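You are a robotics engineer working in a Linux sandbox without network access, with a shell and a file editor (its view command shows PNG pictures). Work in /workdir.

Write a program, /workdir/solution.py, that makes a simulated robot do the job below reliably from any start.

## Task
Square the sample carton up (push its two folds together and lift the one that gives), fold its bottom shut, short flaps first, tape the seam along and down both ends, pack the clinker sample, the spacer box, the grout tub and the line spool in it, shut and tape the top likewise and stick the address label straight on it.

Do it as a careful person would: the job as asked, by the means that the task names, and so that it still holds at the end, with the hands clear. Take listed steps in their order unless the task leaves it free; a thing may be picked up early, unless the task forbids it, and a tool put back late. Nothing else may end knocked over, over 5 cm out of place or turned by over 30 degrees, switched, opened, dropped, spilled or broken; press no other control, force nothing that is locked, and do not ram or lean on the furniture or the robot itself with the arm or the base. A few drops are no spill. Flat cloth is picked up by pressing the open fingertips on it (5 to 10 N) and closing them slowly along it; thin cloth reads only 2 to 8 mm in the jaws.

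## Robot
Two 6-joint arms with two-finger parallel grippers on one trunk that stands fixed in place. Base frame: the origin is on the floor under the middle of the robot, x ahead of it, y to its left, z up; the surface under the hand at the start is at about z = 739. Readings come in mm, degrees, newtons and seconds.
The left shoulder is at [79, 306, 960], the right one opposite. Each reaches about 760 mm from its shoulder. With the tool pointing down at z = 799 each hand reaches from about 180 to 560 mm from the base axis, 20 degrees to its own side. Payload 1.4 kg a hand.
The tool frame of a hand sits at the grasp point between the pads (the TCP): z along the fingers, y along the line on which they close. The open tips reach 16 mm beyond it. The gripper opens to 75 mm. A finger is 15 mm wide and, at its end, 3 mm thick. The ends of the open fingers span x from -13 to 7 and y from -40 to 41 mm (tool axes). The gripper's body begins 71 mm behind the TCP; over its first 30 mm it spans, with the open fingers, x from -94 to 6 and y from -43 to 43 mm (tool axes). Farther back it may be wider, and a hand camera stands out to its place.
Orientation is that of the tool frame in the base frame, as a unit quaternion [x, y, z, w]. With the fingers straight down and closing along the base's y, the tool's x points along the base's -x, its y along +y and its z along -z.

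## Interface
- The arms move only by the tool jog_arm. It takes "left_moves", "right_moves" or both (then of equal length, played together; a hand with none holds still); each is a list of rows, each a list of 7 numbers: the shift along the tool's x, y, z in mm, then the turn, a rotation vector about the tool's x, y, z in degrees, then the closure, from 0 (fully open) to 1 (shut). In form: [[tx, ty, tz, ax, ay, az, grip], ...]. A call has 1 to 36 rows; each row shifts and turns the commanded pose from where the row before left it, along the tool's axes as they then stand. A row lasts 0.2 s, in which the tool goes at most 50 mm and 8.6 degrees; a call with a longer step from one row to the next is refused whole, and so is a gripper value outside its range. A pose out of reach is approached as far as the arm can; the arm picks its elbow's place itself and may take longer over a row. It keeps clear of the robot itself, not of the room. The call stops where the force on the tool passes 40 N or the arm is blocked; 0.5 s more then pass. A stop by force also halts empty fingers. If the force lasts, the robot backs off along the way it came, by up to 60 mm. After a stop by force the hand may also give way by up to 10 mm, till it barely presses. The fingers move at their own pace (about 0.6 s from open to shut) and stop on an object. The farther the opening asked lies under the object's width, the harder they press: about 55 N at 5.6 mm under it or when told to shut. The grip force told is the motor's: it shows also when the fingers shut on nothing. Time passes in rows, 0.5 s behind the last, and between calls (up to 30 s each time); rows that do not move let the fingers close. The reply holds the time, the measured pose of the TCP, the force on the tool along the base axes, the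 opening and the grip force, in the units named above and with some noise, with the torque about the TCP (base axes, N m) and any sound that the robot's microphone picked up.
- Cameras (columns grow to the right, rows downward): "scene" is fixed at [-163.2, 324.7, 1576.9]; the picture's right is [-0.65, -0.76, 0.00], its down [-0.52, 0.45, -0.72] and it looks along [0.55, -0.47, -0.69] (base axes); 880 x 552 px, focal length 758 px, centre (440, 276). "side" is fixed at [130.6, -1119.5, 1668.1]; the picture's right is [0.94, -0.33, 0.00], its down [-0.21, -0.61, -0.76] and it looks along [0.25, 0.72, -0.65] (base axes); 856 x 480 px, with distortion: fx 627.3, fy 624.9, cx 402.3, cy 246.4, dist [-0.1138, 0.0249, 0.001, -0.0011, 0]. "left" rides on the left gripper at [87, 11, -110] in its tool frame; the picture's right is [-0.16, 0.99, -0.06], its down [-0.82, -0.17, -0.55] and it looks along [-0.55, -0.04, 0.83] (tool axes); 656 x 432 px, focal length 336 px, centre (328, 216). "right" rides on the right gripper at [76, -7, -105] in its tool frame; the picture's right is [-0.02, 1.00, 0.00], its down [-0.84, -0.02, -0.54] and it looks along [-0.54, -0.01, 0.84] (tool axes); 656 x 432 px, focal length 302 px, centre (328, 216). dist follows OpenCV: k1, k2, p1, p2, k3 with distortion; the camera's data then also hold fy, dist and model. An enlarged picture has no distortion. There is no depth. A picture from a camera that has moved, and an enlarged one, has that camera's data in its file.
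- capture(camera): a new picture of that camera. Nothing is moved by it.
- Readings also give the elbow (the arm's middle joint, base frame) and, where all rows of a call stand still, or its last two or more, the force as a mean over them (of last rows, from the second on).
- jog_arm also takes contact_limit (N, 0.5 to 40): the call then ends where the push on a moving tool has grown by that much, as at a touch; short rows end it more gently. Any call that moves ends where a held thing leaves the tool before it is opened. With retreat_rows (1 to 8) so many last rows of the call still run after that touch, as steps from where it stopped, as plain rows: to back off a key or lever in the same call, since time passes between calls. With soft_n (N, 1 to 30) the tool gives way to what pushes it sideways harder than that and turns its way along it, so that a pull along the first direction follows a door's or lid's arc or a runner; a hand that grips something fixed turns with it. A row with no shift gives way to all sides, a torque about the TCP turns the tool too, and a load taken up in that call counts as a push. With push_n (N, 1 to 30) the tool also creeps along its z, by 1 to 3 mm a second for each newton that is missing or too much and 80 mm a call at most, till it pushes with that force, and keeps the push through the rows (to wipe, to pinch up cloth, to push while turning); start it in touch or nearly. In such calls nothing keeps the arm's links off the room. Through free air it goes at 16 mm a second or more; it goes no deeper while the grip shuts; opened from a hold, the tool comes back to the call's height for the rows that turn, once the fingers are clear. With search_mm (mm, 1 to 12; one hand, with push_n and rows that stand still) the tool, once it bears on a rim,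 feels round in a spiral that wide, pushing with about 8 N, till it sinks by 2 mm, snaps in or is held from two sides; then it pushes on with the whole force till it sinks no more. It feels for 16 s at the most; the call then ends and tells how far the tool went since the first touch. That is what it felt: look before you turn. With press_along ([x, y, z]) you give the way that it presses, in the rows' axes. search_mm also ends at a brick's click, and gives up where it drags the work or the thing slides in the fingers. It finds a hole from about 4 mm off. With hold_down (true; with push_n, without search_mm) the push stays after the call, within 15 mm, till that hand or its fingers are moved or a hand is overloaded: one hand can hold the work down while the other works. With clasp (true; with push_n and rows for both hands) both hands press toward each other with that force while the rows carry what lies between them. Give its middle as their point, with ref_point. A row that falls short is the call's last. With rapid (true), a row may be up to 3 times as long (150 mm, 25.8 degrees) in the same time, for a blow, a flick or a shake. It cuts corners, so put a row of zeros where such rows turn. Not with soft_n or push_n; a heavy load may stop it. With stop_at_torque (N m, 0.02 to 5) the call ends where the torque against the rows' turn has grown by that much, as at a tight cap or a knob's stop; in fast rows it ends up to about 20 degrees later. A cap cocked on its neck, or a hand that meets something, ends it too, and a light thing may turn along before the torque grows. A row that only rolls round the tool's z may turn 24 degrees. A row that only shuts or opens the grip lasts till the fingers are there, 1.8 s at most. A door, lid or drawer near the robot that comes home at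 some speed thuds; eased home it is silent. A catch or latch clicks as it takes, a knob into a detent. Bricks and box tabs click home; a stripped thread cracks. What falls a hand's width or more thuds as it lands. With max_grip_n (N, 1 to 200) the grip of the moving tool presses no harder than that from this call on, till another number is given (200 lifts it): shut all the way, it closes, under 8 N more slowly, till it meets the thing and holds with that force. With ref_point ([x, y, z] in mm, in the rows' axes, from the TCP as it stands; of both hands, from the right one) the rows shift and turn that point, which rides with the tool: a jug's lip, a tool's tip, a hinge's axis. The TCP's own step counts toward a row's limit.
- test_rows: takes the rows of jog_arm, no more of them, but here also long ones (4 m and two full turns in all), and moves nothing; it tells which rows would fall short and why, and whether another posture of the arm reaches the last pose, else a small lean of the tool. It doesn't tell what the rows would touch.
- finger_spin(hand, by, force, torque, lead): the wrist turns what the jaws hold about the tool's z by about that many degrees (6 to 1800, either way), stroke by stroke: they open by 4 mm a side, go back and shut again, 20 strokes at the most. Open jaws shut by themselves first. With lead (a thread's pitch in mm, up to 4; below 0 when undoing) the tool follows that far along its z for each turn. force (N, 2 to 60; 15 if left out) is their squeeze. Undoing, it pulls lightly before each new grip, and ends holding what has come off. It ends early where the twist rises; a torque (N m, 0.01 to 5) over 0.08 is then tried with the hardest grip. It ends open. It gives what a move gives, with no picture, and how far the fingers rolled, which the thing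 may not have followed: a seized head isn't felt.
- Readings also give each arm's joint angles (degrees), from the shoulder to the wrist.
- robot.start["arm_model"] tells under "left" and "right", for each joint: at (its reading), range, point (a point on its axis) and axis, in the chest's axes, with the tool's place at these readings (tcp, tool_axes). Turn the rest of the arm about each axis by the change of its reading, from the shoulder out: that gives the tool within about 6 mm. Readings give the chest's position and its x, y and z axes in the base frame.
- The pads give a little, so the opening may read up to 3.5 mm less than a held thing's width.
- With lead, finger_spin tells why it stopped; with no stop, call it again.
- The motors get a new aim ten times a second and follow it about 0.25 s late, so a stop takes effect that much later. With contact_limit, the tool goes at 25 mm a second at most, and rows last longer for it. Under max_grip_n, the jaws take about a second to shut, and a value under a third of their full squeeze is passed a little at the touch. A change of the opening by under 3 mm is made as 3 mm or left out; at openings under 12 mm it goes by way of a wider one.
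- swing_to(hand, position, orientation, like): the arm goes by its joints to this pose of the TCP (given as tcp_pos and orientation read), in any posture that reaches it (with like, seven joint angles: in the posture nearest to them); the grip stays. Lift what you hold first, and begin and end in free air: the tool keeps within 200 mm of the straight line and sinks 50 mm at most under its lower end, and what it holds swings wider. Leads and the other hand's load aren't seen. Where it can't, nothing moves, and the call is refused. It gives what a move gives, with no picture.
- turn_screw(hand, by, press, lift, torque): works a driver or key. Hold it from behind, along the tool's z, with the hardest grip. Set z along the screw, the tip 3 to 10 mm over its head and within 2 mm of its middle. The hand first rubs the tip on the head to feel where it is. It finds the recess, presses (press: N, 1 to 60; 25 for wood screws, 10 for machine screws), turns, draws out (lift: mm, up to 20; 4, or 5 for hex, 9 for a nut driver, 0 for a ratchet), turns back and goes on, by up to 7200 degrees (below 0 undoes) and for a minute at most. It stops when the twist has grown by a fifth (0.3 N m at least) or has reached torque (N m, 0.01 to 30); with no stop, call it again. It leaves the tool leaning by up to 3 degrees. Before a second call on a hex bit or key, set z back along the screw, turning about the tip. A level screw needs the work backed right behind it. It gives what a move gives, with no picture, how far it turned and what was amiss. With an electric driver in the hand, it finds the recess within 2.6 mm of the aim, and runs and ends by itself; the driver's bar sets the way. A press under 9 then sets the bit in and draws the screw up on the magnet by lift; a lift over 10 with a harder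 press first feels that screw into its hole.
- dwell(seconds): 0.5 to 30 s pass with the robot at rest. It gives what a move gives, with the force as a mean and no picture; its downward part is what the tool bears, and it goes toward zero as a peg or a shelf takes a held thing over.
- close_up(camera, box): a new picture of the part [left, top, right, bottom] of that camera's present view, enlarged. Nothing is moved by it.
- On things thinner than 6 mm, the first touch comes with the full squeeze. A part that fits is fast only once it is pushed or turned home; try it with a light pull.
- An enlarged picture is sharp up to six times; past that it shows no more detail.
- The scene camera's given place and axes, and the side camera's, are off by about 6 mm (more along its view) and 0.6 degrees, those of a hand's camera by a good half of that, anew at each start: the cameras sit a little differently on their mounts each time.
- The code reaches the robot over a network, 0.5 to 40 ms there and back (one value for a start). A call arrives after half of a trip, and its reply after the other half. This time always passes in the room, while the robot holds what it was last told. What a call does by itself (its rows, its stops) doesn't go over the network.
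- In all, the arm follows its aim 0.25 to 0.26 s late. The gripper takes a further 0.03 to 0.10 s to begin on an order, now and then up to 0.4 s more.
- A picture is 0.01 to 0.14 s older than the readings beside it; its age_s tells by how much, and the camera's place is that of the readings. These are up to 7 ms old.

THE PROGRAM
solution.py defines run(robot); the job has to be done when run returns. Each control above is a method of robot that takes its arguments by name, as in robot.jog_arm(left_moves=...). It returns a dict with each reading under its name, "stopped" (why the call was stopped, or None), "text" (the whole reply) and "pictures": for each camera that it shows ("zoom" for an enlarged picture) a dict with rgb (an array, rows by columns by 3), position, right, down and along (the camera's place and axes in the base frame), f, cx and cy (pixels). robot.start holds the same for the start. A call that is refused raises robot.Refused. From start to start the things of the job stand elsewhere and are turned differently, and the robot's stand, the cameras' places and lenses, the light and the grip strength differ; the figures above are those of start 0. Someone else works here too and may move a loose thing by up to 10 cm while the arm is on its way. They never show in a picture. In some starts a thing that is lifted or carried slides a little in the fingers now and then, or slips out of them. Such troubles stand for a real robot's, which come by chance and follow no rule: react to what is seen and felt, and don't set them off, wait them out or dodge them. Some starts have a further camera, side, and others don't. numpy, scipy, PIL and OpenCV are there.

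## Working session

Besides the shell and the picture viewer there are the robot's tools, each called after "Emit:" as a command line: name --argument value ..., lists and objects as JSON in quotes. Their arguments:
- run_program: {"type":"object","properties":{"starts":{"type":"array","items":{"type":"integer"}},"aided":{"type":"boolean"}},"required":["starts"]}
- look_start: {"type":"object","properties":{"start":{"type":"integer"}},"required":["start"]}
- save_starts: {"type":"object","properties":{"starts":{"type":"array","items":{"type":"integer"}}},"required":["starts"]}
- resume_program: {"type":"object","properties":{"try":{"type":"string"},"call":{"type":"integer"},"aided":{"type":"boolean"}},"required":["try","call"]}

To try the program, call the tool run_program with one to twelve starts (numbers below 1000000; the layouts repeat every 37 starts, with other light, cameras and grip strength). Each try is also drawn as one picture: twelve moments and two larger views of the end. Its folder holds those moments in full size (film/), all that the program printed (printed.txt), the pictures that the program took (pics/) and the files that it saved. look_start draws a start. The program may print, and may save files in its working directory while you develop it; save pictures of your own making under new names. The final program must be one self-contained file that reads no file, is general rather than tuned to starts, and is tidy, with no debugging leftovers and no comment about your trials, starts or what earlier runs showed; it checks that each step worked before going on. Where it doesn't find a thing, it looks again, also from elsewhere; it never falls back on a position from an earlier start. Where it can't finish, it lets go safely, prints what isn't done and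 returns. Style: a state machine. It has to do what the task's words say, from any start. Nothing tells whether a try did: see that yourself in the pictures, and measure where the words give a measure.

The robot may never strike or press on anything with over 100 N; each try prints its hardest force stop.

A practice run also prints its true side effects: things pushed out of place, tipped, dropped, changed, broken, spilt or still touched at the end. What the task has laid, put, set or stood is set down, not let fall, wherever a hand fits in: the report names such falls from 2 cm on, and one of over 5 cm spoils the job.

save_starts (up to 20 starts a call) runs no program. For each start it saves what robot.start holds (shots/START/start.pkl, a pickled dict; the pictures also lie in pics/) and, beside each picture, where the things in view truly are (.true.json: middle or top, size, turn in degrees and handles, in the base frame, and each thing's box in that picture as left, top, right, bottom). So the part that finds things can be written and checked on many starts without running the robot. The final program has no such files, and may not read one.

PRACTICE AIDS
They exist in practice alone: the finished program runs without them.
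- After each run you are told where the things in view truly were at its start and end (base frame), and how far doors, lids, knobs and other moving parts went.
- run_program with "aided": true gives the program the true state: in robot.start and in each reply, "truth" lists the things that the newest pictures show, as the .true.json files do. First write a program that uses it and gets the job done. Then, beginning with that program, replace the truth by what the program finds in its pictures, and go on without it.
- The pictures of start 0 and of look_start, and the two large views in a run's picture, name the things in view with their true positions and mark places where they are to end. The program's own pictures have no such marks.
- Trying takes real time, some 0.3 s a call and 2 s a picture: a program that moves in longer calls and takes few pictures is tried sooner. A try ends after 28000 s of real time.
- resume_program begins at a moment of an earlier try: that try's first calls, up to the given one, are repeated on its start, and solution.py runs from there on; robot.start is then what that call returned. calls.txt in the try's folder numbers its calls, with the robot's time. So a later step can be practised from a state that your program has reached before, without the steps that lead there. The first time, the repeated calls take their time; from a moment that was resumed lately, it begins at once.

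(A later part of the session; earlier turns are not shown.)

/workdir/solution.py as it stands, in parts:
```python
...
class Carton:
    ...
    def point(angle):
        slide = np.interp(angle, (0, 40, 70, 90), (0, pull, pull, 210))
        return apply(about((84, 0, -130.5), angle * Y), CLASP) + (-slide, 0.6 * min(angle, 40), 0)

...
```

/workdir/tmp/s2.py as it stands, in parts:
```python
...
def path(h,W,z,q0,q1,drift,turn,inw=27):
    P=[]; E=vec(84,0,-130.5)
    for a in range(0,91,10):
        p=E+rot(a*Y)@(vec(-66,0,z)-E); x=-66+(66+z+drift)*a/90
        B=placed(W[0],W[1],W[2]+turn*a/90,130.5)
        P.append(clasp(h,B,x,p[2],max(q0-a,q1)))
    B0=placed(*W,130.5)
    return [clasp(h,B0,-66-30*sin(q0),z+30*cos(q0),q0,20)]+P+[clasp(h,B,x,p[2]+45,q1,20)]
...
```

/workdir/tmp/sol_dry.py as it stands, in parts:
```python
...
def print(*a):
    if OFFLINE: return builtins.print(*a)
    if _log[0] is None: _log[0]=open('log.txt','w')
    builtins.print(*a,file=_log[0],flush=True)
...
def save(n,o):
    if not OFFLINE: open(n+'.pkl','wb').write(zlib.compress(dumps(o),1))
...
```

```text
truly, at the start (base frame, mm): sample carton middle [358.0, -124.0, 737.0], turned -82.0 degrees; clinker sample middle [323.0, 127.0, 747.0], turned -91.0 degrees; sample carton inside top [314.0, -130.0, 818.0], turned -82.0 degrees; spacer box middle [471.0, 233.0, 753.0], turned 93.0 degrees; grout tub middle [590.0, 248.0, 753.0], turned -60.0 degrees; line spool middle [436.0, 146.0, 752.0], turned -93.0 degrees; address label middle [537.0, 105.0, 810.0], turned -95.0 degrees; sample carton left wall middle [354.0, -94.0, 743.0], turned to 2.0 degrees (shut 90.0, open 0.0); sample carton left bottom flap middle [268.0, -106.0, 743.0], turned to 0.0 degrees (shut 90.0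, open 0.0); sample carton front bottom flap middle [268.0, -137.0, 737.0], turned to 0.0 degrees (shut 90.0, open 0.0); sample carton left top flap middle [441.0, -82.0, 743.0], turned to 0.0 degrees (shut 90.0, open 0.0); sample carton front top flap middle [449.0, -111.0, 737.0], turned to 0.0 degrees (shut 90.0, open 0.0); sample carton back wall middle [381.0, -282.0, 746.0], turned to 178.0 degrees (shut 90.0, open 0.0); sample carton back bottom flap middle [290.0, -295.0, 746.0], turned to 0.0 degrees (shut 90.0, open 0.0); sample carton back top flap middle [471.0, -270.0, 746.0], turned to 0.0 degrees (shut 90.0, open 0.0); sample carton right wall middle [385.0, -313.0, 739.0], turned to 2.0 degrees (shut 90.0, open 0.0)
truly, at the end (base frame, mm): sample carton middle [537.0, -182.0, 787.0], turned -56.0 degrees; clinker sample middle [429.0, -219.0, 754.0], turned -57.0 degrees; sample carton inside top [469.0, -228.0, 743.0], turned -56.0 degrees; spacer box middle [502.0, -209.0, 760.0], turned 124.0 degrees; grout tub middle [495.0, -292.0, 760.0], turned -133.0 degrees; line spool middle [464.0, -145.0, 760.0], turned -60.0 degrees; address label middle [434.0, -247.0, 840.0], turned -146.0 degrees; crayon pack middle [492.0, 327.0, 746.0], turned 0.0 degrees; sample carton back wall middle [399.0, -271.0, 787.0], turned to 88.7 degrees (shut 90.0, open 0.0); sample carton back top flap middle [433.0, -248.0, 838.0], turned to 90.2 degrees (shut 90.0, open 0.0); red tape gun middle [519.0, -491.0, 764.0], turned 42.0 degrees; sample carton right top flap middle [508.0, -285.0, 834.0], turned to 89.9 degrees (shut 90.0, open 0.0); sample carton back bottom flap middle [433.0, -248.0, 737.0], turned to 90.0 degrees (shut 90.0, open 0.0); sample carton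 right wall middle [530.0, -319.0, 787.0], turned to 91.3 degrees (shut 90.0, open 0.0); sample carton left top flap middle [427.0, -168.0, 834.0], turned to 89.9 degrees (shut 90.0, open 0.0); sample carton front top flap middle [503.0, -205.0, 838.0], turned to 90.2 degrees (shut 90.0, open 0.0)
truly, parts that move: sample carton left wall turns from 90 (shut) to 0 (open) degrees: 2 at the start, 2 to 135 on the way, 91.3 at the end; sample carton left bottom flap turns from 90 (shut) to 0 (open) degrees: 0 at the start, 0 to 127.9 on the way, 89.7 at the end; sample carton front bottom flap turns from 90 (shut) to 0 (open) degrees: 0 at the start, -21.2 to 90.3 on the way, 90 at the end; sample carton left top flap turns from 90 (shut) to 0 (open) degrees: 0 at the start, -2.2 to 121.5 on the way, 89.9 at the end; sample carton front top flap turns from 90 (shut) to 0 (open) degrees: 0 at the start, -20.1 to 90.3 on the way, 90.2 at the end; sample carton back wall turns from 90 (shut) to 0 (open) degrees: 178 at the start, 45 to 178 on the way, 88.7 at the end; sample carton back bottom flap turns from 90 (shut) to 0 (open) degrees: 0 at the start, -20.8 to 90.3 on the way, 90 at the end; sample carton back top flap turns from 90 (shut) to 0 (open) degrees: 0 at the start, -20.7 to 90.3 on the way, 90.2 at the end
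The carton is packed, taped and labelled.

start 338: the program ran to its end; ended at 1742 s after 1446 calls; force stops 0; side effects: none; picture: runs/124_start338/film.png
truly, at the start (base frame, mm): sample carton middle [442.0, -138.0, 744.0], turned -100.0 degrees; clinker sample middle [339.0, 53.0, 754.0], turned -102.0 degrees; sample carton inside top [398.0, -131.0, 826.0], turned -100.0 degrees; spacer box middle [470.0, 28.0, 759.0], turned 0.0 degrees; grout tub middle [336.0, 240.0, 762.0], turned -161.0 degrees; line spool middle [459.0, 159.0, 760.0], turned 166.0 degrees; address label middle [568.0, 96.0, 817.0], turned -88.0 degrees; sample carton front bottom flap middle [352.0, -123.0, 744.0], turned to 0.0 degrees (shut 90.0, open 0.0); sample carton left bottom flap middle [361.0, -94.0, 751.0], turned to 0.0 degrees (shut 90.0, open 0.0); sample carton back bottom flap middle [325.0, -281.0, 753.0], turned to 0.0 degrees (shut 90.0, open 0.0); sample carton left wall middle [447.0, -108.0, 751.0], turned to 2.0 degrees (shut 90.0, open 0.0); sample carton back wall middle [415.0, -296.0, 753.0], turned to 178.0 degrees (shut 90.0, open 0.0); sample carton right bottom flap middle [324.0, -311.0, 747.0], turned to -0.0 degrees (shut 90.0, open 0.0); sample carton right wall middle [410.0, -326.0, 747.0], turned to 2.0 degrees (shut 90.0, open 0.0); sample carton left top flap middle [533.0, -123.0, 751.0], turned to 0.0 degrees (shut 90.0, open 0.0); sample carton front top flap middle [532.0, -153.0, 744.0], turned to 0.0 degrees (shut 90.0, open 0.0)
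truly, at the end (base frame, mm): sample carton middle [530.0, -184.0, 794.0], turned -57.0 degrees; clinker sample middle [429.0, -223.0, 762.0], turned 121.0 degrees; sample carton inside top [461.0, -229.0, 750.0], turned -57.0 degrees; spacer box middle [499.0, -211.0, 766.0], turned 124.0 degrees; grout tub middle [490.0, -298.0, 769.0], turned 127.0 degrees; line spool middle [452.0, -146.0, 767.0], turned -176.0 degrees; address label middle [426.0, -248.0, 847.0], turned -148.0 degrees; crayon pack middle [493.0, 303.0, 753.0], turned -6.0 degrees; sample carton back wall middle [392.0, -272.0, 794.0], turned to 89.5 degrees (shut 90.0, open 0.0); sample carton back top flap middle [426.0, -250.0, 845.0], turned to 90.2 degrees (shut 90.0, open 0.0); red tape gun middle [482.0, -582.0, 771.0], turned 5.0 degrees; sample carton right top flap middle [500.0, -287.0, 841.0], turned to 89.9 degrees (shut 90.0, open 0.0); sample carton back bottom flap middle [426.0, -250.0, 744.0], turned to 90.0 degrees (shut 90.0, open 0.0); sample carton right wall middle [522.0, -322.0, 794.0], turned to 90.5 degrees (shut 90.0, open 0.0); sample carton left top flap middle [422.0, -169.0, 841.0], turned to 89.9 degrees (shut 90.0, open 0.0); sample carton front top flap middle [496.0, -206.0, 845.0], turned to 90.2 degrees (shut 90.0, open 0.0)
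truly, parts that move: sample carton front bottom flap turns from 90 (shut) to 0 (open) degrees: 0 at the start, -21.6 to 90.3 on the way, 90 at the end; sample carton left bottom flap turns from 90 (shut) to 0 (open) degrees: 0 at the start, 0 to 126.8 on the way, 89.7 at the end; sample carton back bottom flap turns from 90 (shut) to 0 (open) degrees: 0 at the start, -20.6 to 90.3 on the way, 90 at the end; sample carton left wall turns from 90 (shut) to 0 (open) degrees: 2 at the start, 2 to 135 on the way, 90.5 at the end; sample carton back wall turns from 90 (shut) to 0 (open) degrees: 178 at the start, 45 to 178 on the way, 89.5 at the end; sample carton right bottom flap turns from 90 (shut) to 0 (open) degrees: -0 at the start, -0 to 125.6 on the way, 89.7 at the end; sample carton right wall turns from 90 (shut) to 0 (open) degrees: 2 at the start, 2 to 135 on the way, 90.5 at the end; sample carton left top flap turns from 90 (shut) to 0 (open) degrees: 0 at the start, 0 to 123.4 on the way, 89.9 at the end
The carton is packed, taped and labelled.

start 339: the program ran to its end; ended at 1842 s after 1588 calls; force stops 0; side effects: none; picture: runs/124_start339/film.png
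truly, at the start (base frame, mm): clinker sample middle [338.0, 4.0, 746.0], turned -62.0 degrees; sample carton inside top [410.0, -261.0, 817.0], turned -83.0 degrees; spacer box middle [475.0, 82.0, 751.0], turned 93.0 degrees; grout tub middle [513.0, -91.0, 753.0], turned -160.0 degrees; line spool middle [425.0, 188.0, 750.0], turned -156.0 degrees; address label middle [591.0, -38.0, 808.0], turned -94.0 degrees; sample carton back bottom flap middle [383.0, -425.0, 744.0], turned to 0.0 degrees (shut 90.0, open 0.0); sample carton front bottom flap middle [364.0, -267.0, 735.0], turned to 0.0 degrees (shut 90.0, open 0.0); sample carton left bottom flap middle [364.0, -236.0, 742.0], turned to 0.0 degrees (shut 90.0, open 0.0); sample carton back wall middle [473.0, -415.0, 744.0], turned to 178.0 degrees (shut 90.0, open 0.0); sample carton right bottom flap middle [390.0, -455.0, 738.0], turned to -0.0 degrees (shut 90.0, open 0.0); sample carton left wall middle [451.0, -226.0, 742.0], turned to 2.0 degrees (shut 90.0, open 0.0); sample carton right wall middle [477.0, -445.0, 738.0], turned to 2.0 degrees (shut 90.0, open 0.0); sample carton back top flap middle [564.0, -404.0, 744.0], turned to 0.0 degrees (shut 90.0, open 0.0); sample carton front top flap middle [545.0, -245.0, 735.0], turned to 0.0 degrees (shut 90.0, open 0.0); sample carton left top flap middle [537.0, -215.0, 742.0], turned to 0.0 degrees (shut 90.0, open 0.0)
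truly, at the end (base frame, mm): sample carton middle [535.0, -178.0, 785.0], turned -56.0 degrees; clinker sample middle [430.0, -220.0, 753.0], turned 124.0 degrees; sample carton inside top [467.0, -224.0, 741.0], turned -56.0 degrees; spacer box middle [500.0, -209.0, 757.0], turned -56.0 degrees; grout tub middle [496.0, -292.0, 760.0], turned 143.0 degrees; line spool middle [461.0, -141.0, 757.0], turned -78.0 degrees; address label middle [430.0, -242.0, 838.0], turned -147.0 degrees; sample carton back wall middle [396.0, -265.0, 785.0], turned to 88.1 degrees (shut 90.0, open 0.0); sample carton back top flap middle [430.0, -242.0, 836.0], turned to 90.2 degrees (shut 90.0, open 0.0); red tape gun middle [471.0, -598.0, 762.0], turned -16.0 degrees; sample carton right top flap middle [507.0, -280.0, 832.0], turned to 89.9 degrees (shut 90.0, open 0.0); sample carton back bottom flap middle [430.0, -242.0, 735.0], turned to 90.0 degrees (shut 90.0, open 0.0); sample carton right wall middle [528.0, -314.0, 785.0], turned to 91.9 degrees (shut 90.0, open 0.0); sample carton left top flap middle [425.0, -163.0, 832.0], turned to 89.9 degrees (shut 90.0, open 0.0); sample carton right bottom flap middle [507.0, -280.0, 739.0], turned to 89.7 degrees (shut 90.0, open 0.0); sample carton front top flap middle [501.0, -201.0, 836.0], turned to 90.2 degrees (shut 90.0, open 0.0)
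truly, parts that move: sample carton back bottom flap turns from 90 (shut) to 0 (open) degrees: 0 at the start, -21.2 to 90.3 on the way, 90 at the end; sample carton front bottom flap turns from 90 (shut) to 0 (open) degrees: 0 at the start, -21.4 to 90.3 on the way, 90 at the end; sample carton left bottom flap turns from 90 (shut) to 0 (open) degrees: 0 at the start, -1.9 to 127.2 on the way, 89.7 at the end; sample carton back wall turns from 90 (shut) to 0 (open) degrees: 178 at the start, 45 to 178 on the way, 88.1 at the end; sample carton right bottom flap turns from 90 (shut) to 0 (open) degrees: -0 at the start, -0.1 to 126.3 on the way, 89.7 at the end; sample carton left wall turns from 90 (shut) to 0 (open) degrees: 2 at the start, 2 to 135 on the way, 91.9 at the end; sample carton right wall turns from 90 (shut) to 0 (open) degrees: 2 at the start, 2 to 135 on the way, 91.9 at the end; sample carton back top flap turns from 90 (shut) to 0 (open) degrees: 0 at the start, -21.2 to 90.3 on the way, 90.2 at the end
The carton is packed, taped and labelled.

start 340: the program ran to its end; ended at 1829 s after 1649 calls; force stops 0; side effects: none; picture: runs/124_start340/film.png
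truly, at the start (base frame, mm): sample carton middle [446.0, -208.0, 750.0], turned -85.0 degrees; clinker sample middle [425.0, -16.0, 761.0], turned 24.0 degrees; sample carton inside top [402.0, -211.0, 832.0], turned -85.0 degrees; spacer box middle [412.0, 145.0, 766.0], turned -28.0 degrees; grout tub middle [379.0, 54.0, 769.0], turned 20.0 degrees; line spool middle [340.0, 284.0, 765.0], turned 153.0 degrees; address label middle [592.0, 49.0, 823.0], turned -83.0 degrees; sample carton left bottom flap middle [357.0, -185.0, 757.0], turned to 0.0 degrees (shut 90.0, open 0.0); sample carton front bottom flap middle [355.0, -215.0, 750.0], turned to 0.0 degrees (shut 90.0, open 0.0); sample carton left wall middle [444.0, -178.0, 757.0], turned to 2.0 degrees (shut 90.0, open 0.0); sample carton back bottom flap middle [368.0, -374.0, 760.0], turned to 0.0 degrees (shut 90.0, open 0.0); crayon pack middle [528.0, 286.0, 759.0], turned 39.0 degrees; label feeder middle [617.0, 52.0, 786.0], turned -83.0 degrees; sample carton left top flap middle [531.0, -171.0, 757.0], turned to 0.0 degrees (shut 90.0, open 0.0); sample carton right bottom flap middle [374.0, -404.0, 753.0], turned to -0.0 degrees (shut 90.0, open 0.0); sample carton back wall middle [459.0, -367.0, 760.0], turned to 178.0 degrees (shut 90.0, open 0.0)
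truly, at the end (base frame, mm): sample carton middle [530.0, -220.0, 801.0], turned -61.0 degrees; clinker sample middle [421.0, -249.0, 768.0], turned 117.0 degrees; sample carton inside top [458.0, -259.0, 756.0], turned -61.0 degrees; spacer box middle [491.0, -247.0, 773.0], turned 118.0 degrees; grout tub middle [479.0, -330.0, 776.0], turned -10.0 degrees; address label middle [421.0, -281.0, 854.0], turned -152.0 degrees; sample carton back wall middle [385.0, -297.0, 801.0], turned to 89.4 degrees (shut 90.0, open 0.0); sample carton back top flap middle [421.0, -277.0, 851.0], turned to 90.2 degrees (shut 90.0, open 0.0); sample carton right top flap middle [492.0, -321.0, 848.0], turned to 89.9 degrees (shut 90.0, open 0.0); crayon pack middle [528.0, 286.0, 759.0], turned 39.0 degrees; sample carton right wall middle [511.0, -357.0, 801.0], turned to 90.6 degrees (shut 90.0, open 0.0); sample carton back bottom flap middle [421.0, -277.0, 750.0], turned to 90.0 degrees (shut 90.0, open 0.0); sample carton left top flap middle [423.0, -196.0, 848.0], turned to 89.9 degrees (shut 90.0, open 0.0); sample carton right bottom flap middle [492.0, -321.0, 754.0], turned to 89.7 degrees (shut 90.0, open 0.0); sample carton front top flap middle [494.0, -239.0, 851.0], turned to 90.2 degrees (shut 90.0, open 0.0); sample carton left wall middle [404.0, -160.0, 801.0], turned to 90.6 degrees (shut 90.0, open 0.0)
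truly, parts that move: sample carton left bottom flap turns from 90 (shut) to 0 (open) degrees: 0 at the start, -0.1 to 126.7 on the way, 89.7 at the end; sample carton front bottom flap turns from 90 (shut) to 0 (open) degrees: 0 at the start, -21.4 to 90.3 on the way, 90 at the end; sample carton left wall turns from 90 (shut) to 0 (open) degrees: 2 at the start, 2 to 135 on the way, 90.6 at the end; sample carton back bottom flap turns from 90 (shut) to 0 (open) degrees: 0 at the start, -20.3 to 90.3 on the way, 90 at the end; sample carton left top flap turns from 90 (shut) to 0 (open) degrees: 0 at the start, -0.7 to 121.1 on the way, 89.9 at the end; sample carton right bottom flap turns from 90 (shut) to 0 (open) degrees: -0 at the start, -0.2 to 125.3 on the way, 89.7 at the end; sample carton back wall turns from 90 (shut) to 0 (open) degrees: 178 at the start, 45 to 178 on the way, 89.4 at the end; sample carton right wall turns from 90 (shut) to 0 (open) degrees: 2 at the start, 2 to 135 on the way, 90.6 at the end
Trouble in trying to pack the grout tub: the right hand does not get down round the grout tub
The carton is packed, taped and labelled.
```

```bash
cd /workdir; python3 - <<'E'
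from PIL import Image, ImageDraw
import glob,os
ks=[321,*range(330,341)]
W,H=300,200
im=Image.new('RGB',(W*6,H*6))
for i,k in enumerate(ks):
    P=sorted(glob.glob(f'runs/124_start{k}/pics/*.png'),key=lambda p:int(os.path.basename(p).split('_')[0]))
    n=[os.path.basename(p).split('_')[1][:-4] for p in P]
    j=max(j for j in range(len(n)-2) if n[j:j+3]==['left','right','zoom'])
    for c,p in enumerate(P[j:j+3]):
        q=Image.open(p).convert('RGB')
        if c<2: q=q.crop((140,0,520,254)) if c==0 else q.crop((100,0,560,306))
        q.thumbnail((W,H)); x,y=(i%2*3+c)*W,i//2*H
        im.paste(q,(x,y)); ImageDraw.Draw(im).text((x+3,y+3),f'{k} {n[j+c]}',fill=(255,255,0))
im.save('tmp/end124.png')
E
```

```text
(no output)
```

View /workdir/tmp/end124.png

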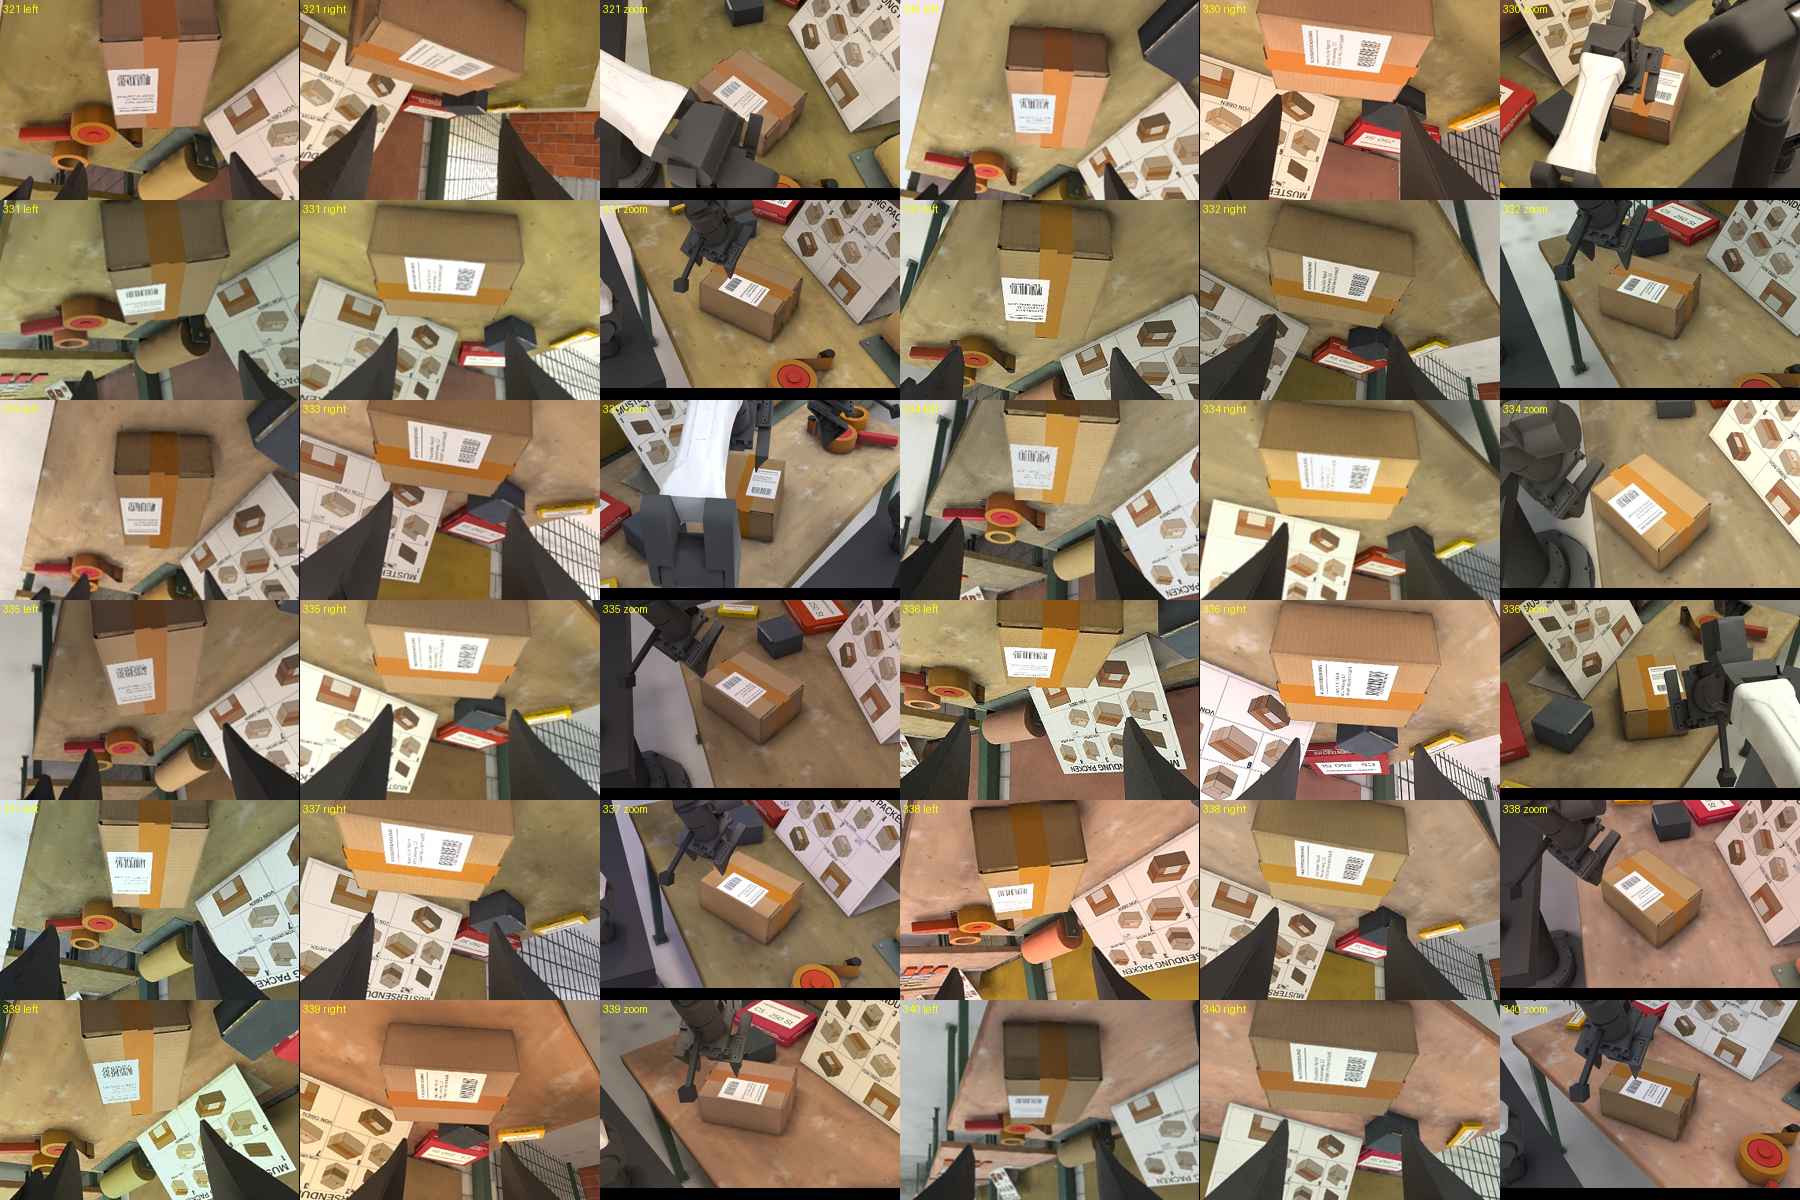

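View /workdir/runs/124_start334/film.png

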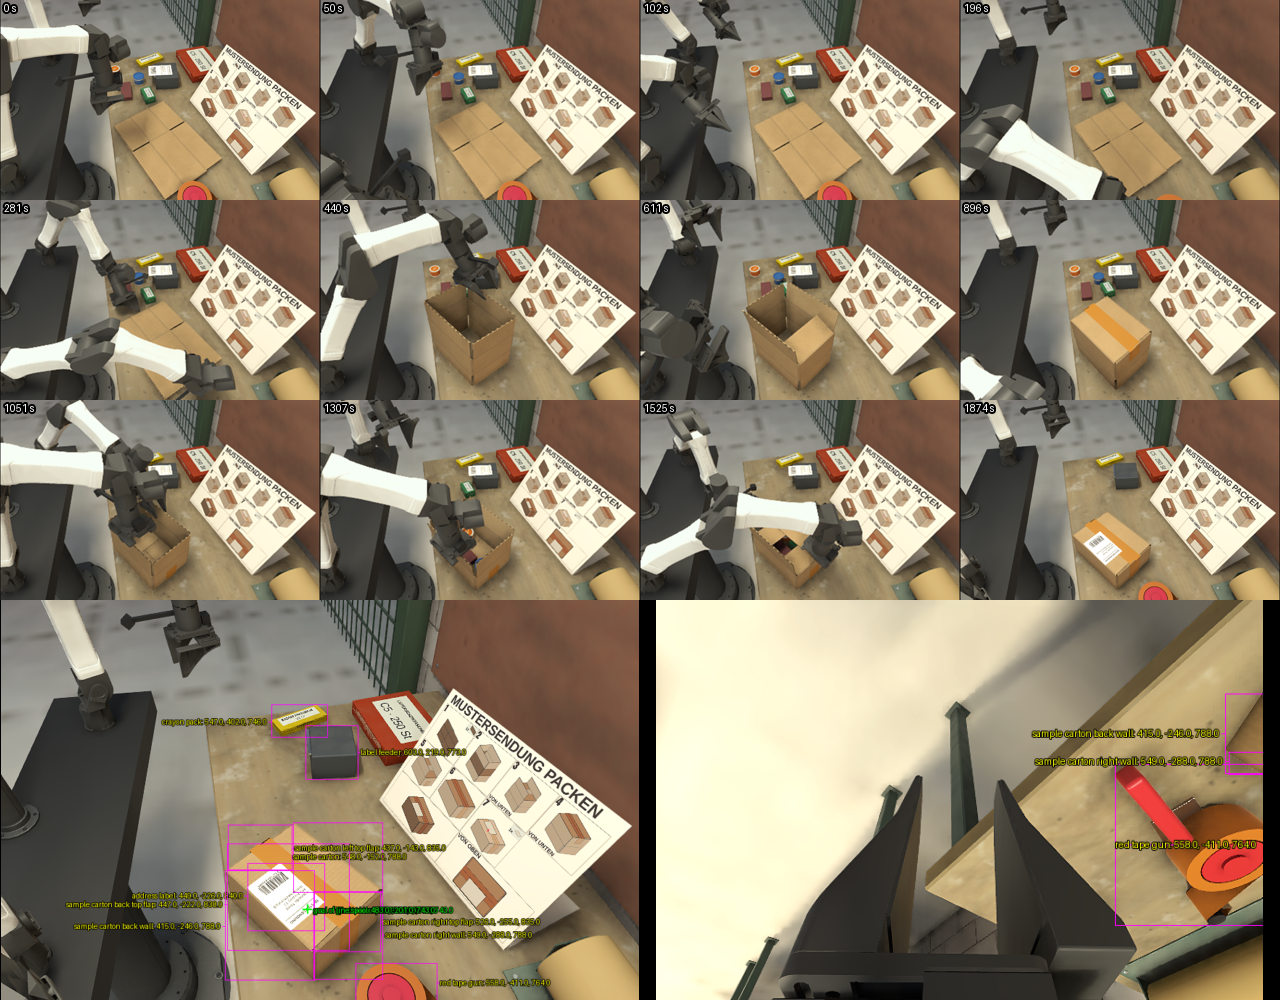

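```bash
cd /workdir && python3 - <<'E'
from PIL import Image, ImageDraw
import glob,os
def timed(k):
    P=sorted(glob.glob(f'runs/124_start{k}/pics/*.png'),key=lambda p:int(os.path.basename(p).split('_')[0]))
    P=[p for p in P if int(os.path.basename(p).split('_')[0])>0]
    T=[(int(l.split()[0]),float(l.split()[1])) for l in open(f'runs/124_start{k}/calls.txt') if l.split()[-1] in('capture','close_up')]
    print(k,len(P),len(T)); return list(zip(T,P))
A=timed(334); B=timed(340)
print([(c,round(t),os.path.basename(p).split('_')[1][0]) for (c,t),p in A if 190<t<480])
def near(L,t,cam): return min((x for x in L if cam in x[1]),key=lambda x:abs(x[0][1]-t))
sel=[near(A,t,'left') for t in (1400,1440)]+[near(A,1440,'right')]+[near(B,t,'left') for t in (1400,1440)]+[near(B,1440,'right')]
W,H=460,303
im=Image.new('RGB',(W*3,H*2))
for i,((c,t),p) in enumerate(sel):
    q=Image.open(p).convert('RGB'); q.thumbnail((W,H)); im.paste(q,(i%3*W,i//3*H)); ImageDraw.Draw(im).text((i%3*W+3,i//3*H+3),f'{p[14:17]} {t:.0f}s',fill=(255,255,0))
im.save('tmp/in124.png')
E
grep -n "def draw" -A48 solution.py | cut -c1-160
```

```text
334 256 256
340 248 248
[(178, 206, 'r'), (179, 206, 'z'), (180, 206, 'z'), (187, 220, 'l'), (188, 220, 'r'), (189, 220, 'z'), (190, 220, 'z'), (223, 253, 'l'), (224, 253, 'r'), (225, 253, 'z'), (226, 253, 'z'), (233, 256, 'r'), (234, 256, 'z'), (235, 256, 'z'), (242, 268, 'l'), (243, 268, 'r'), (244, 268, 'z'), (245, 268, 'z'), (274, 299, 'l'), (275, 299, 'r'), (276, 299, 'z'), (277, 299, 'z'), (284, 302, 'r'), (285, 302, 'z'), (286, 302, 'z'), (293, 314, 'l'), (294, 314, 'r'), (295, 314, 'z'), (296, 314, 'z'), (362, 392, 'l'), (363, 392, 'r'), (364, 392, 'z'), (365, 392, 'z'), (366, 393, 'l'), (367, 393, 'r'), (368, 393, 'z'), (369, 393, 'z'), (402, 458, 'l'),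 (403, 458, 'r'), (404, 458, 'z'), (405, 458, 'z')]
1956:    def drawing(self, start, *but):
1957-        """Each hand's legs in drawing the carton here; one hand alone can shift it but not turn it."""
1958-        blocks, (left, right) = self.rig.obstacles("backdrop", CARTON, *but), self.rig.hands
1959-        teams = [{left: (80, 30), right: (-150, -210)}, {right: (-80, -110, -50)}]
1960-        above = max(60, *(top_of(block) + 15 for block in self.rig.things[CARTON]))
1961-        for team in teams[:1 + (abs(self.place[2] - start[2]) < 4)]:
1962-            best = {hand: best_of((dragging(hand, start, self.place, (x, y), pitch, above)
1963-                                   for pitch in (15, 30, 45, 58) for x in (0, -45, -105) for y in ys),
1964-                                  lambda legs: hand.margin(whole(legs), blocks, 0), 8) for hand, ys in team.items()}
1965-            if all(margin > 2 for _, margin in best.values()):
1966-                return {hand: legs for hand, (legs, _) in best.items()}
1967-        return {}
1968-
1969-    def carton(self, corner):
1970-        return Carton(*self.folds[:2, 3], self.place[2], True, False, corner)
1971-
1972-    def legs(self, hand, offset=(0, 0, 0), harder=1, start=2):
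1973-        return self.ways[hand](hand, self.folds @ pose(offset), self.axes[hand], harder, start)
1974-
1975-    def room_at_fold(self, hand, axes, blocks):
1976-        """The room of a hand at its fold; its camera must not come down on the bench before its fingertips do."""
1977-        aim = fingertip(hand, self.folds, (87 - 203 * hand.way, 0, 6), axes)
1978-        *_, height, radius = carried(aim.tool, hand.shape(0))[0]
1979-        return min(hand.margin([aim], blocks, 0), height - radius - 4)
1980-
1981-    def room(self, hand, blocks, axes):
1982-        margin = self.room_at_fold(hand, axes, blocks)
1983-        if margin < -4:
1984-            return margin
1985-        legs = self.ways[hand](hand, self.folds, axes)
1986-        body = hand.sweep(legs["rise"][-1:], 0)
1987-        return min(hand.margin(whole(legs), blocks, 0), block_clearance(body[body[:, 3] > 8], self.carton(90).blocks()) + 7)
1988-
1989-
1990-# ---------------------------------------------------------------- the job
1991-
1992-WORK_PLACES = ((470, -225, 33), (485, -200, 35), (445, -250, 30))
1993-HAND_OVER = vec(340, 20)
1994-SLOTS = {"grout tub": (-12, -74), "line spool": (40, 72), "clinker sample": (-26, 22), "spacer box": (38, -8)}
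1995-STEPS = ("find the things", "square the carton up", "shut and tape the bottom", *(f"pack the {name}" for name in SLOTS),
1996-         "shut and tape the top", "stick the label on", "put the tape gun back")
1997-
1998-
1999-def swept(frame, xs, ys):
2000-    """Balls that cover a rectangle on the bench."""
2001-    x, y = (np.linspace(low + 20, high - 20, int(high - low) // 30) for low, high in (xs, ys))
2002-    return carried(frame, np.array([(*point, 20, 20) for point in itertools.product(x, y)]))
2003-
2004-
--
2228:    def draw(self):
2229-        """Draw the carton, pressed flat, to the place where it is to be opened."""
2230-        carton, goal = self.scene.carton, self.squaring.place
2231-        legs = self.squaring.drawing(carton.place)
2232-        if not legs:
2233-            raise Trouble("there is no room to draw the carton")
2234-        if not self.arrive(legs):
2235-            return self.clear
2236-        for hand, way in legs.items():
2237-            hand.move(*way["reach"][1:], step=10)
2238-        self.rig.move({hand: way["draw"] for hand, way in legs.items()}, step=9, hold=2)
2239-        self.rig.move({hand: way["leave"] for hand, way in legs.items()}, step=10)
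2240-        self.scene.note(CARTON, goal)
2241-        if carton.corner >= 8:
2242-            self.rivals = [self.squaring.carton(corner) for corner in (12, 22, 32)]
2243-            return self.recover
2244-        self.find_flat_carton()
2245-        return self.clear
2246-
2247-    def square(self):
2248-        """Push the two folds together, lift the one that gives and lead it so far over that it springs back square."""
2249-        plan, start, offsets = self.squaring, self.scene.carton.corner, []
2250-        if not self.arrive({hand: plan.legs(hand) for hand in self.rig.hands}):
2251-            return self.clear
2252-        for hand in self.rig.hands:
2253-            _, near, on_bench = plan.legs(hand)["reach"]
2254-            hand.move(near, step=15)
2255-            hand.settle()
2256-            hand.move(on_bench.tool, on_bench, step=5, hold=2)
2257-            offsets.append((hand.tool - on_bench.tool)[2, 3] * Z)
2258-        higher, harder = next(self.pushes["flat" if start < 8 else "half open"])
2259-        near, stop = plan.legs(self.left, offsets[0])["aim"]
2260-        self.left.move(near, step=5)
2261-        self.left.settle()
2262-        self.left.move(stop, hold=1)
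2263-        offsets = vec(*offsets) + (self.left.tool - stop.tool)[:3, 3] @ plan.folds[:3, 0] * X + [0 * Z, higher * Z]
2264-        left, right = (plan.legs(hand, offset, harder, start) for hand, offset in zip(self.rig.hands, offsets))
2265-        self.rivals = [plan.carton(corner) for corner in range(2, 93, 15)]
2266-        self.right.move(*right["aim"], step=5)
2267-        height = right["creep"][-1].tool[2, 3]
2268-        for tolerance in np.linspace(0.7, 1.5, 8):
2269-            right = plan.legs(self.right, offsets[1], harder, start)
2270-            self.right.move(*right["creep"], step=5, hold=1)
2271-            error = self.right.tool[2, 3] - height
2272-            if abs(error) < tolerance:
2273-                break
2274-            offsets[1] -= 0.7 * error * Z
2275-        for stop, push in zip(left["open"], right["open"]):
2276-            self.rig.move({self.left: [stop], self.right: [push]}, step=6)
```

View /workdir/tmp/in124.png

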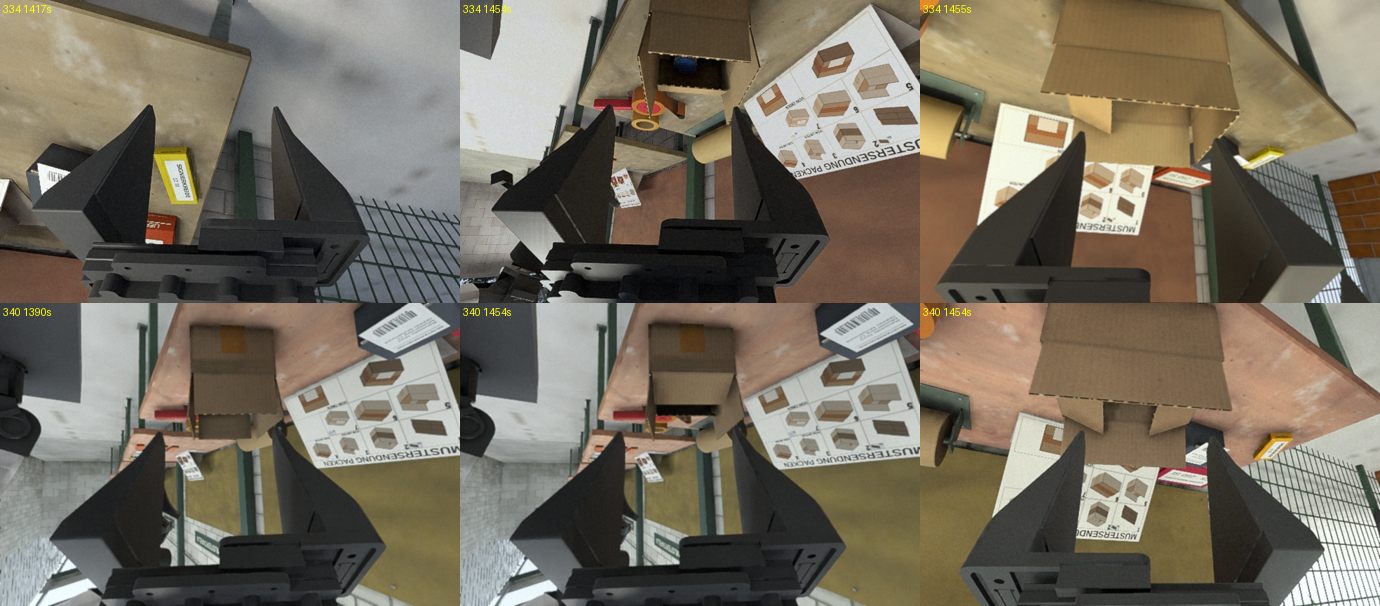

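```bash
cd /workdir && python3 - <<'E'
from PIL import Image, ImageDraw
import glob,os,json
def timed(k):
    P=sorted(glob.glob(f'runs/124_start{k}/pics/*.png'),key=lambda p:int(os.path.basename(p).split('_')[0]))
    P=[p for p in P if int(os.path.basename(p).split('_')[0])>0]
    T=[(int(l.split()[0]),float(l.split()[1])) for l in open(f'runs/124_start{k}/calls.txt') if l.split()[-1] in('capture','close_up')]
    return list(zip(T,P))
W,H=300,210
im=Image.new('RGB',(W*6,H*4))
for r,(k,t1) in enumerate(((334,1425),(340,1370))):
    L=[x for x in timed(k) if x[0][1]<t1 and 'left' not in x[1]][-12:]
    for i,((c,t),p) in enumerate(L):
        q=Image.open(p).convert('RGB').point(lambda v:255*(v/255)**.7); q.thumbnail((W,H)); x,y=i%6*W,(2*r+i//6)*H; im.paste(q,(x,y)); ImageDraw.Draw(im).text((x+3,y+3),f'{k} {t:.0f}s',fill=(255,255,0))
im.save('tmp/in124.png')
E
sed -n 191,275p runs/124_start334/calls.txt | grep -v test_rows | awk '{printf "%s:%.1f:%s ",$1,$2-p,substr($4,1,1); p=$2}'; echo; sed -n 297,362p runs/124_start334/calls.txt | grep -v test_rows | awk '{printf "%s:%.1f:%s ",$1,$2-p,substr($4,1,1); p=$2}'; echo; sed -n 2275,2300p solution.py; grep -n "^PUSHES" -A2 solution.py
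```

```text
192:223.8:j 194:2.8:j 196:1.5:j 198:0.9:j 200:1.0:j 202:2.7:j 204:2.0:j 206:0.9:j 208:0.9:j 210:2.1:j 212:0.8:j 214:2.1:j 216:5.0:j 217:0.7:s 219:4.0:j 220:0.7:s 222:0.7:j 223:0.0:c 224:0.1:c 225:0.0:c 226:0.0:c 228:1.1:j 229:0.7:s 231:0.7:j 232:0.8:s 233:0.0:c 234:0.0:c 235:0.0:c 237:5.3:j 238:0.7:s 240:4.8:j 241:0.7:s 242:0.0:c 243:0.0:c 244:0.1:c 245:0.0:c 247:3.8:j 249:2.7:j 251:1.5:j 253:2.7:j 255:2.0:j 257:1.0:j 259:1.1:j 261:2.3:j 263:0.8:j 265:2.1:j 267:5.0:j 268:0.7:s 270:4.0:j 271:0.7:s 273:0.8:j 274:0.0:c 275:0.0:c 
298:317.5:j 300:2.8:j 302:1.5:j 304:2.8:j 306:1.9:j 308:0.9:j 310:1.0:j 312:0.9:j 314:1.7:j 316:1.8:j 318:1.9:j 320:1.9:j 322:2.0:j 324:0.9:j 326:2.4:j 328:2.3:j 330:1.9:j 332:1.8:j 334:1.5:j 336:1.7:j 338:1.6:j 340:1.3:j 342:1.3:j 344:3.1:j 346:2.6:j 348:6.2:j 349:0.7:s 351:7.7:j 353:5.0:j 355:5.6:j 356:0.7:s 358:3.5:j 359:0.7:s 361:0.8:j 362:0.0:c 
        for stop, push in zip(left["open"], right["open"]):
            self.rig.move({self.left: [stop], self.right: [push]}, step=6)
            excess = norm(apply(self.left.tool - self.right.tool, TIP)) - norm(apply(stop.tool - push.tool, TIP))
            if excess < -30:
                raise Trouble("a fingertip slid off its fold")
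        if excess <= 5:
            self.rig.move({self.left: left["rise"], self.right: right["rise"]}, step=9)
        if excess > 5 or (self.right.aim.tool - self.right.tool)[2, 3] > 20:
            self.rig.move({self.left: left["undo"], self.right: right["undo"]}, step=8)
            raise Trouble("neither fold gave" if excess > 5 else "the right fingertip slid down the wall")
        self.scene.note_carton(plan.carton(90))
        self.left.move(*left["leave"], step=10)
        self.left.travel(REST["left"])
        self.right.move(*right["over"], step=9, hold=20)
        self.right.move(*right["leave"], step=9)
        if self.inspect(shift=10, turn=3, corner=8, rivals=self.rivals[3:6]).corner < 42:
            raise Trouble("the carton did not open")
        self.rivals = []
        return self.step_done()

    def stand(self):
        """Pinch the upper flap of the lying carton and roll the carton upright at the work place."""
        carton, space = self.scene.carton, work_space(self.work_place)
        self.scene.review(LOADS)
        for name in set(self.in_the_way(space)) - {GUN}:
            self.park(name, space)
1859:PUSHES = {"flat": ((0, 1), (-2, 1.1), (2, 1.1), (-1, 1.2), (1, 1.2)),  # how much higher and harder each attempt pushes
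1860-          "half open": ((2, 0.6), (0, 0.6), (3.5, 0.6), (-2, 0.6))}
1861-RISING = ((10, 57), (10, 70), (12, 82), (14, 92))
```

View /workdir/tmp/in124.png

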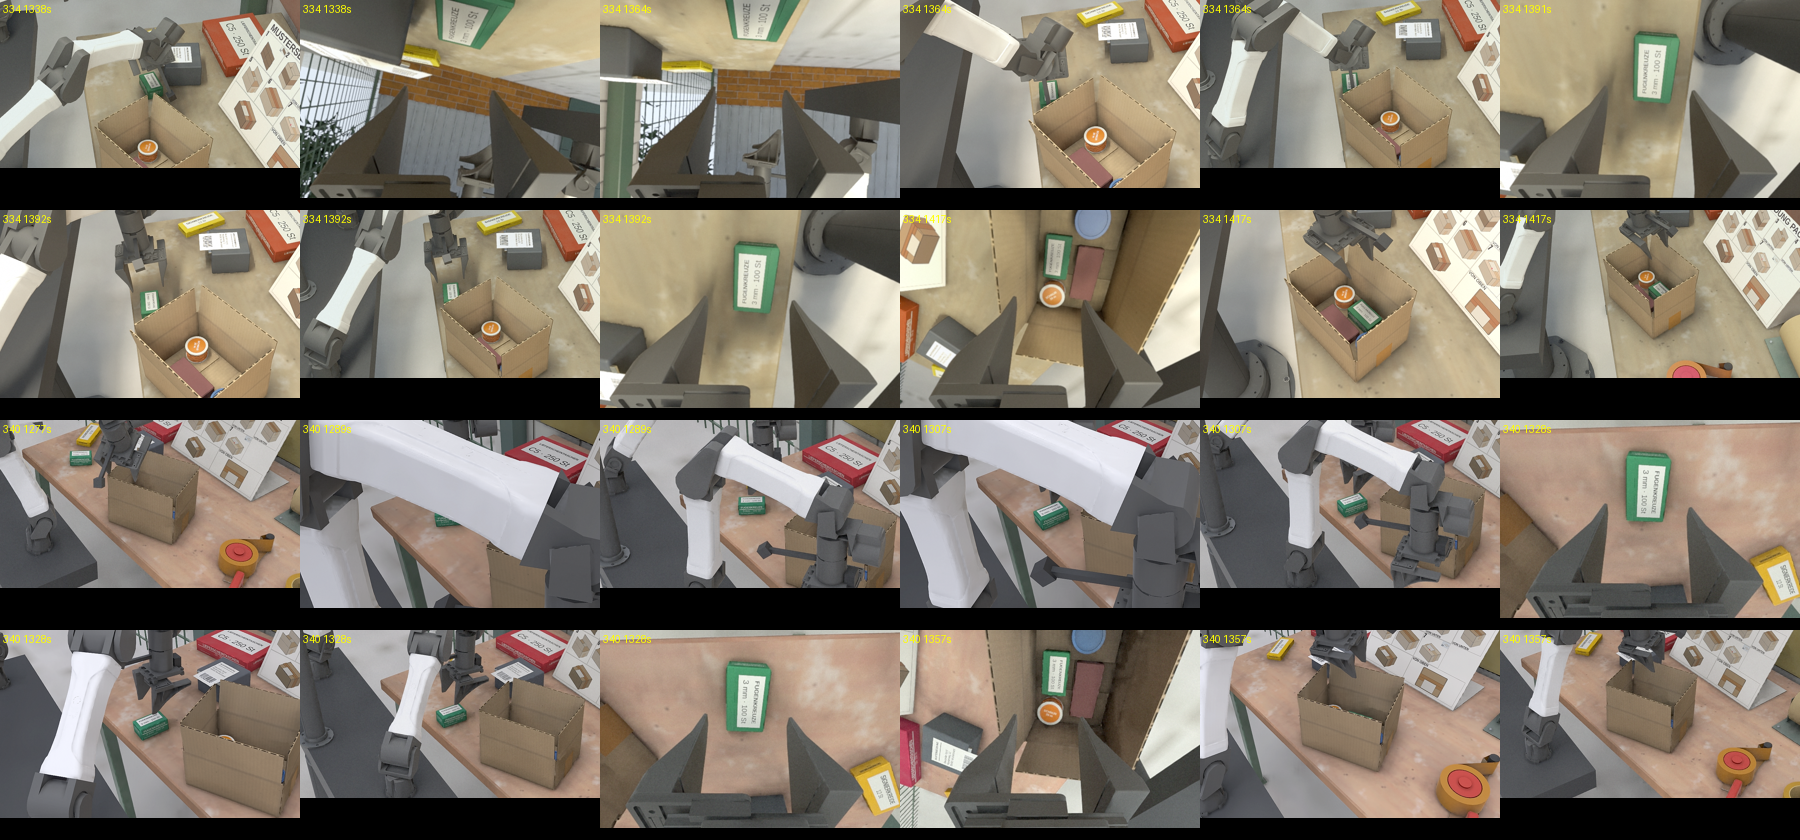

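```bash
cd /workdir && cmp solution.py runs/124_start340/solution.py && echo "same as last run"; grep -n "^import\|^from" solution.py; echo "leftovers:"; grep -n -i "open(\|pickle\|imwrite\|truth\|probe\|seen_\|debug\|trial\|start [0-9]\|TODO\|time\.sleep" solution.py; echo "prints:"; grep -n "print(" solution.py | cut -c1-150; echo "comments:"; grep -n "# " solution.py | grep -v -- "-----" | sed 's/.*# /# /' | cut -c1-140
```

```text
same as last run
11:import collections
12:import contextlib
13:import functools
14:import itertools
15:import math
17:import cv2
18:import numpy as np
19:from scipy import ndimage, sparse, spatial
20:from scipy.spatial.transform import Rotation
leftovers:
1011:            trials = shift + random.normal(size=(400, len(scatter))) @ scatter
1012:            offsets = np.clip(np.rint(trials @ slopes), -reach, reach).astype(int)
1014:            best = trials[np.argsort(((x + trials) ** 2).sum(1) - hits)[:30]]
prints:
2031:                print(f"Trouble in trying to {self.to_do[0]}: {trouble}")
2036:        print("Not done: " + "; ".join(self.to_do) if self.to_do else "The carton is packed, taped and labelled.")
2700:            print(f"The label lies {abs(stuck[2]):.0f} degrees askew.")
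comments:
# hue, its tolerance, least and most saturation, least and most brightness
# the flap's angle, the hand's tilt, the jaws' width
# squeeze, weight
# x, pitch, roll
# newtons, degrees
# how much higher and harder each attempt pushes
# ---- shared moves
# ---- states
# a stop by force halts the fingers, and the label may stick to one already
```

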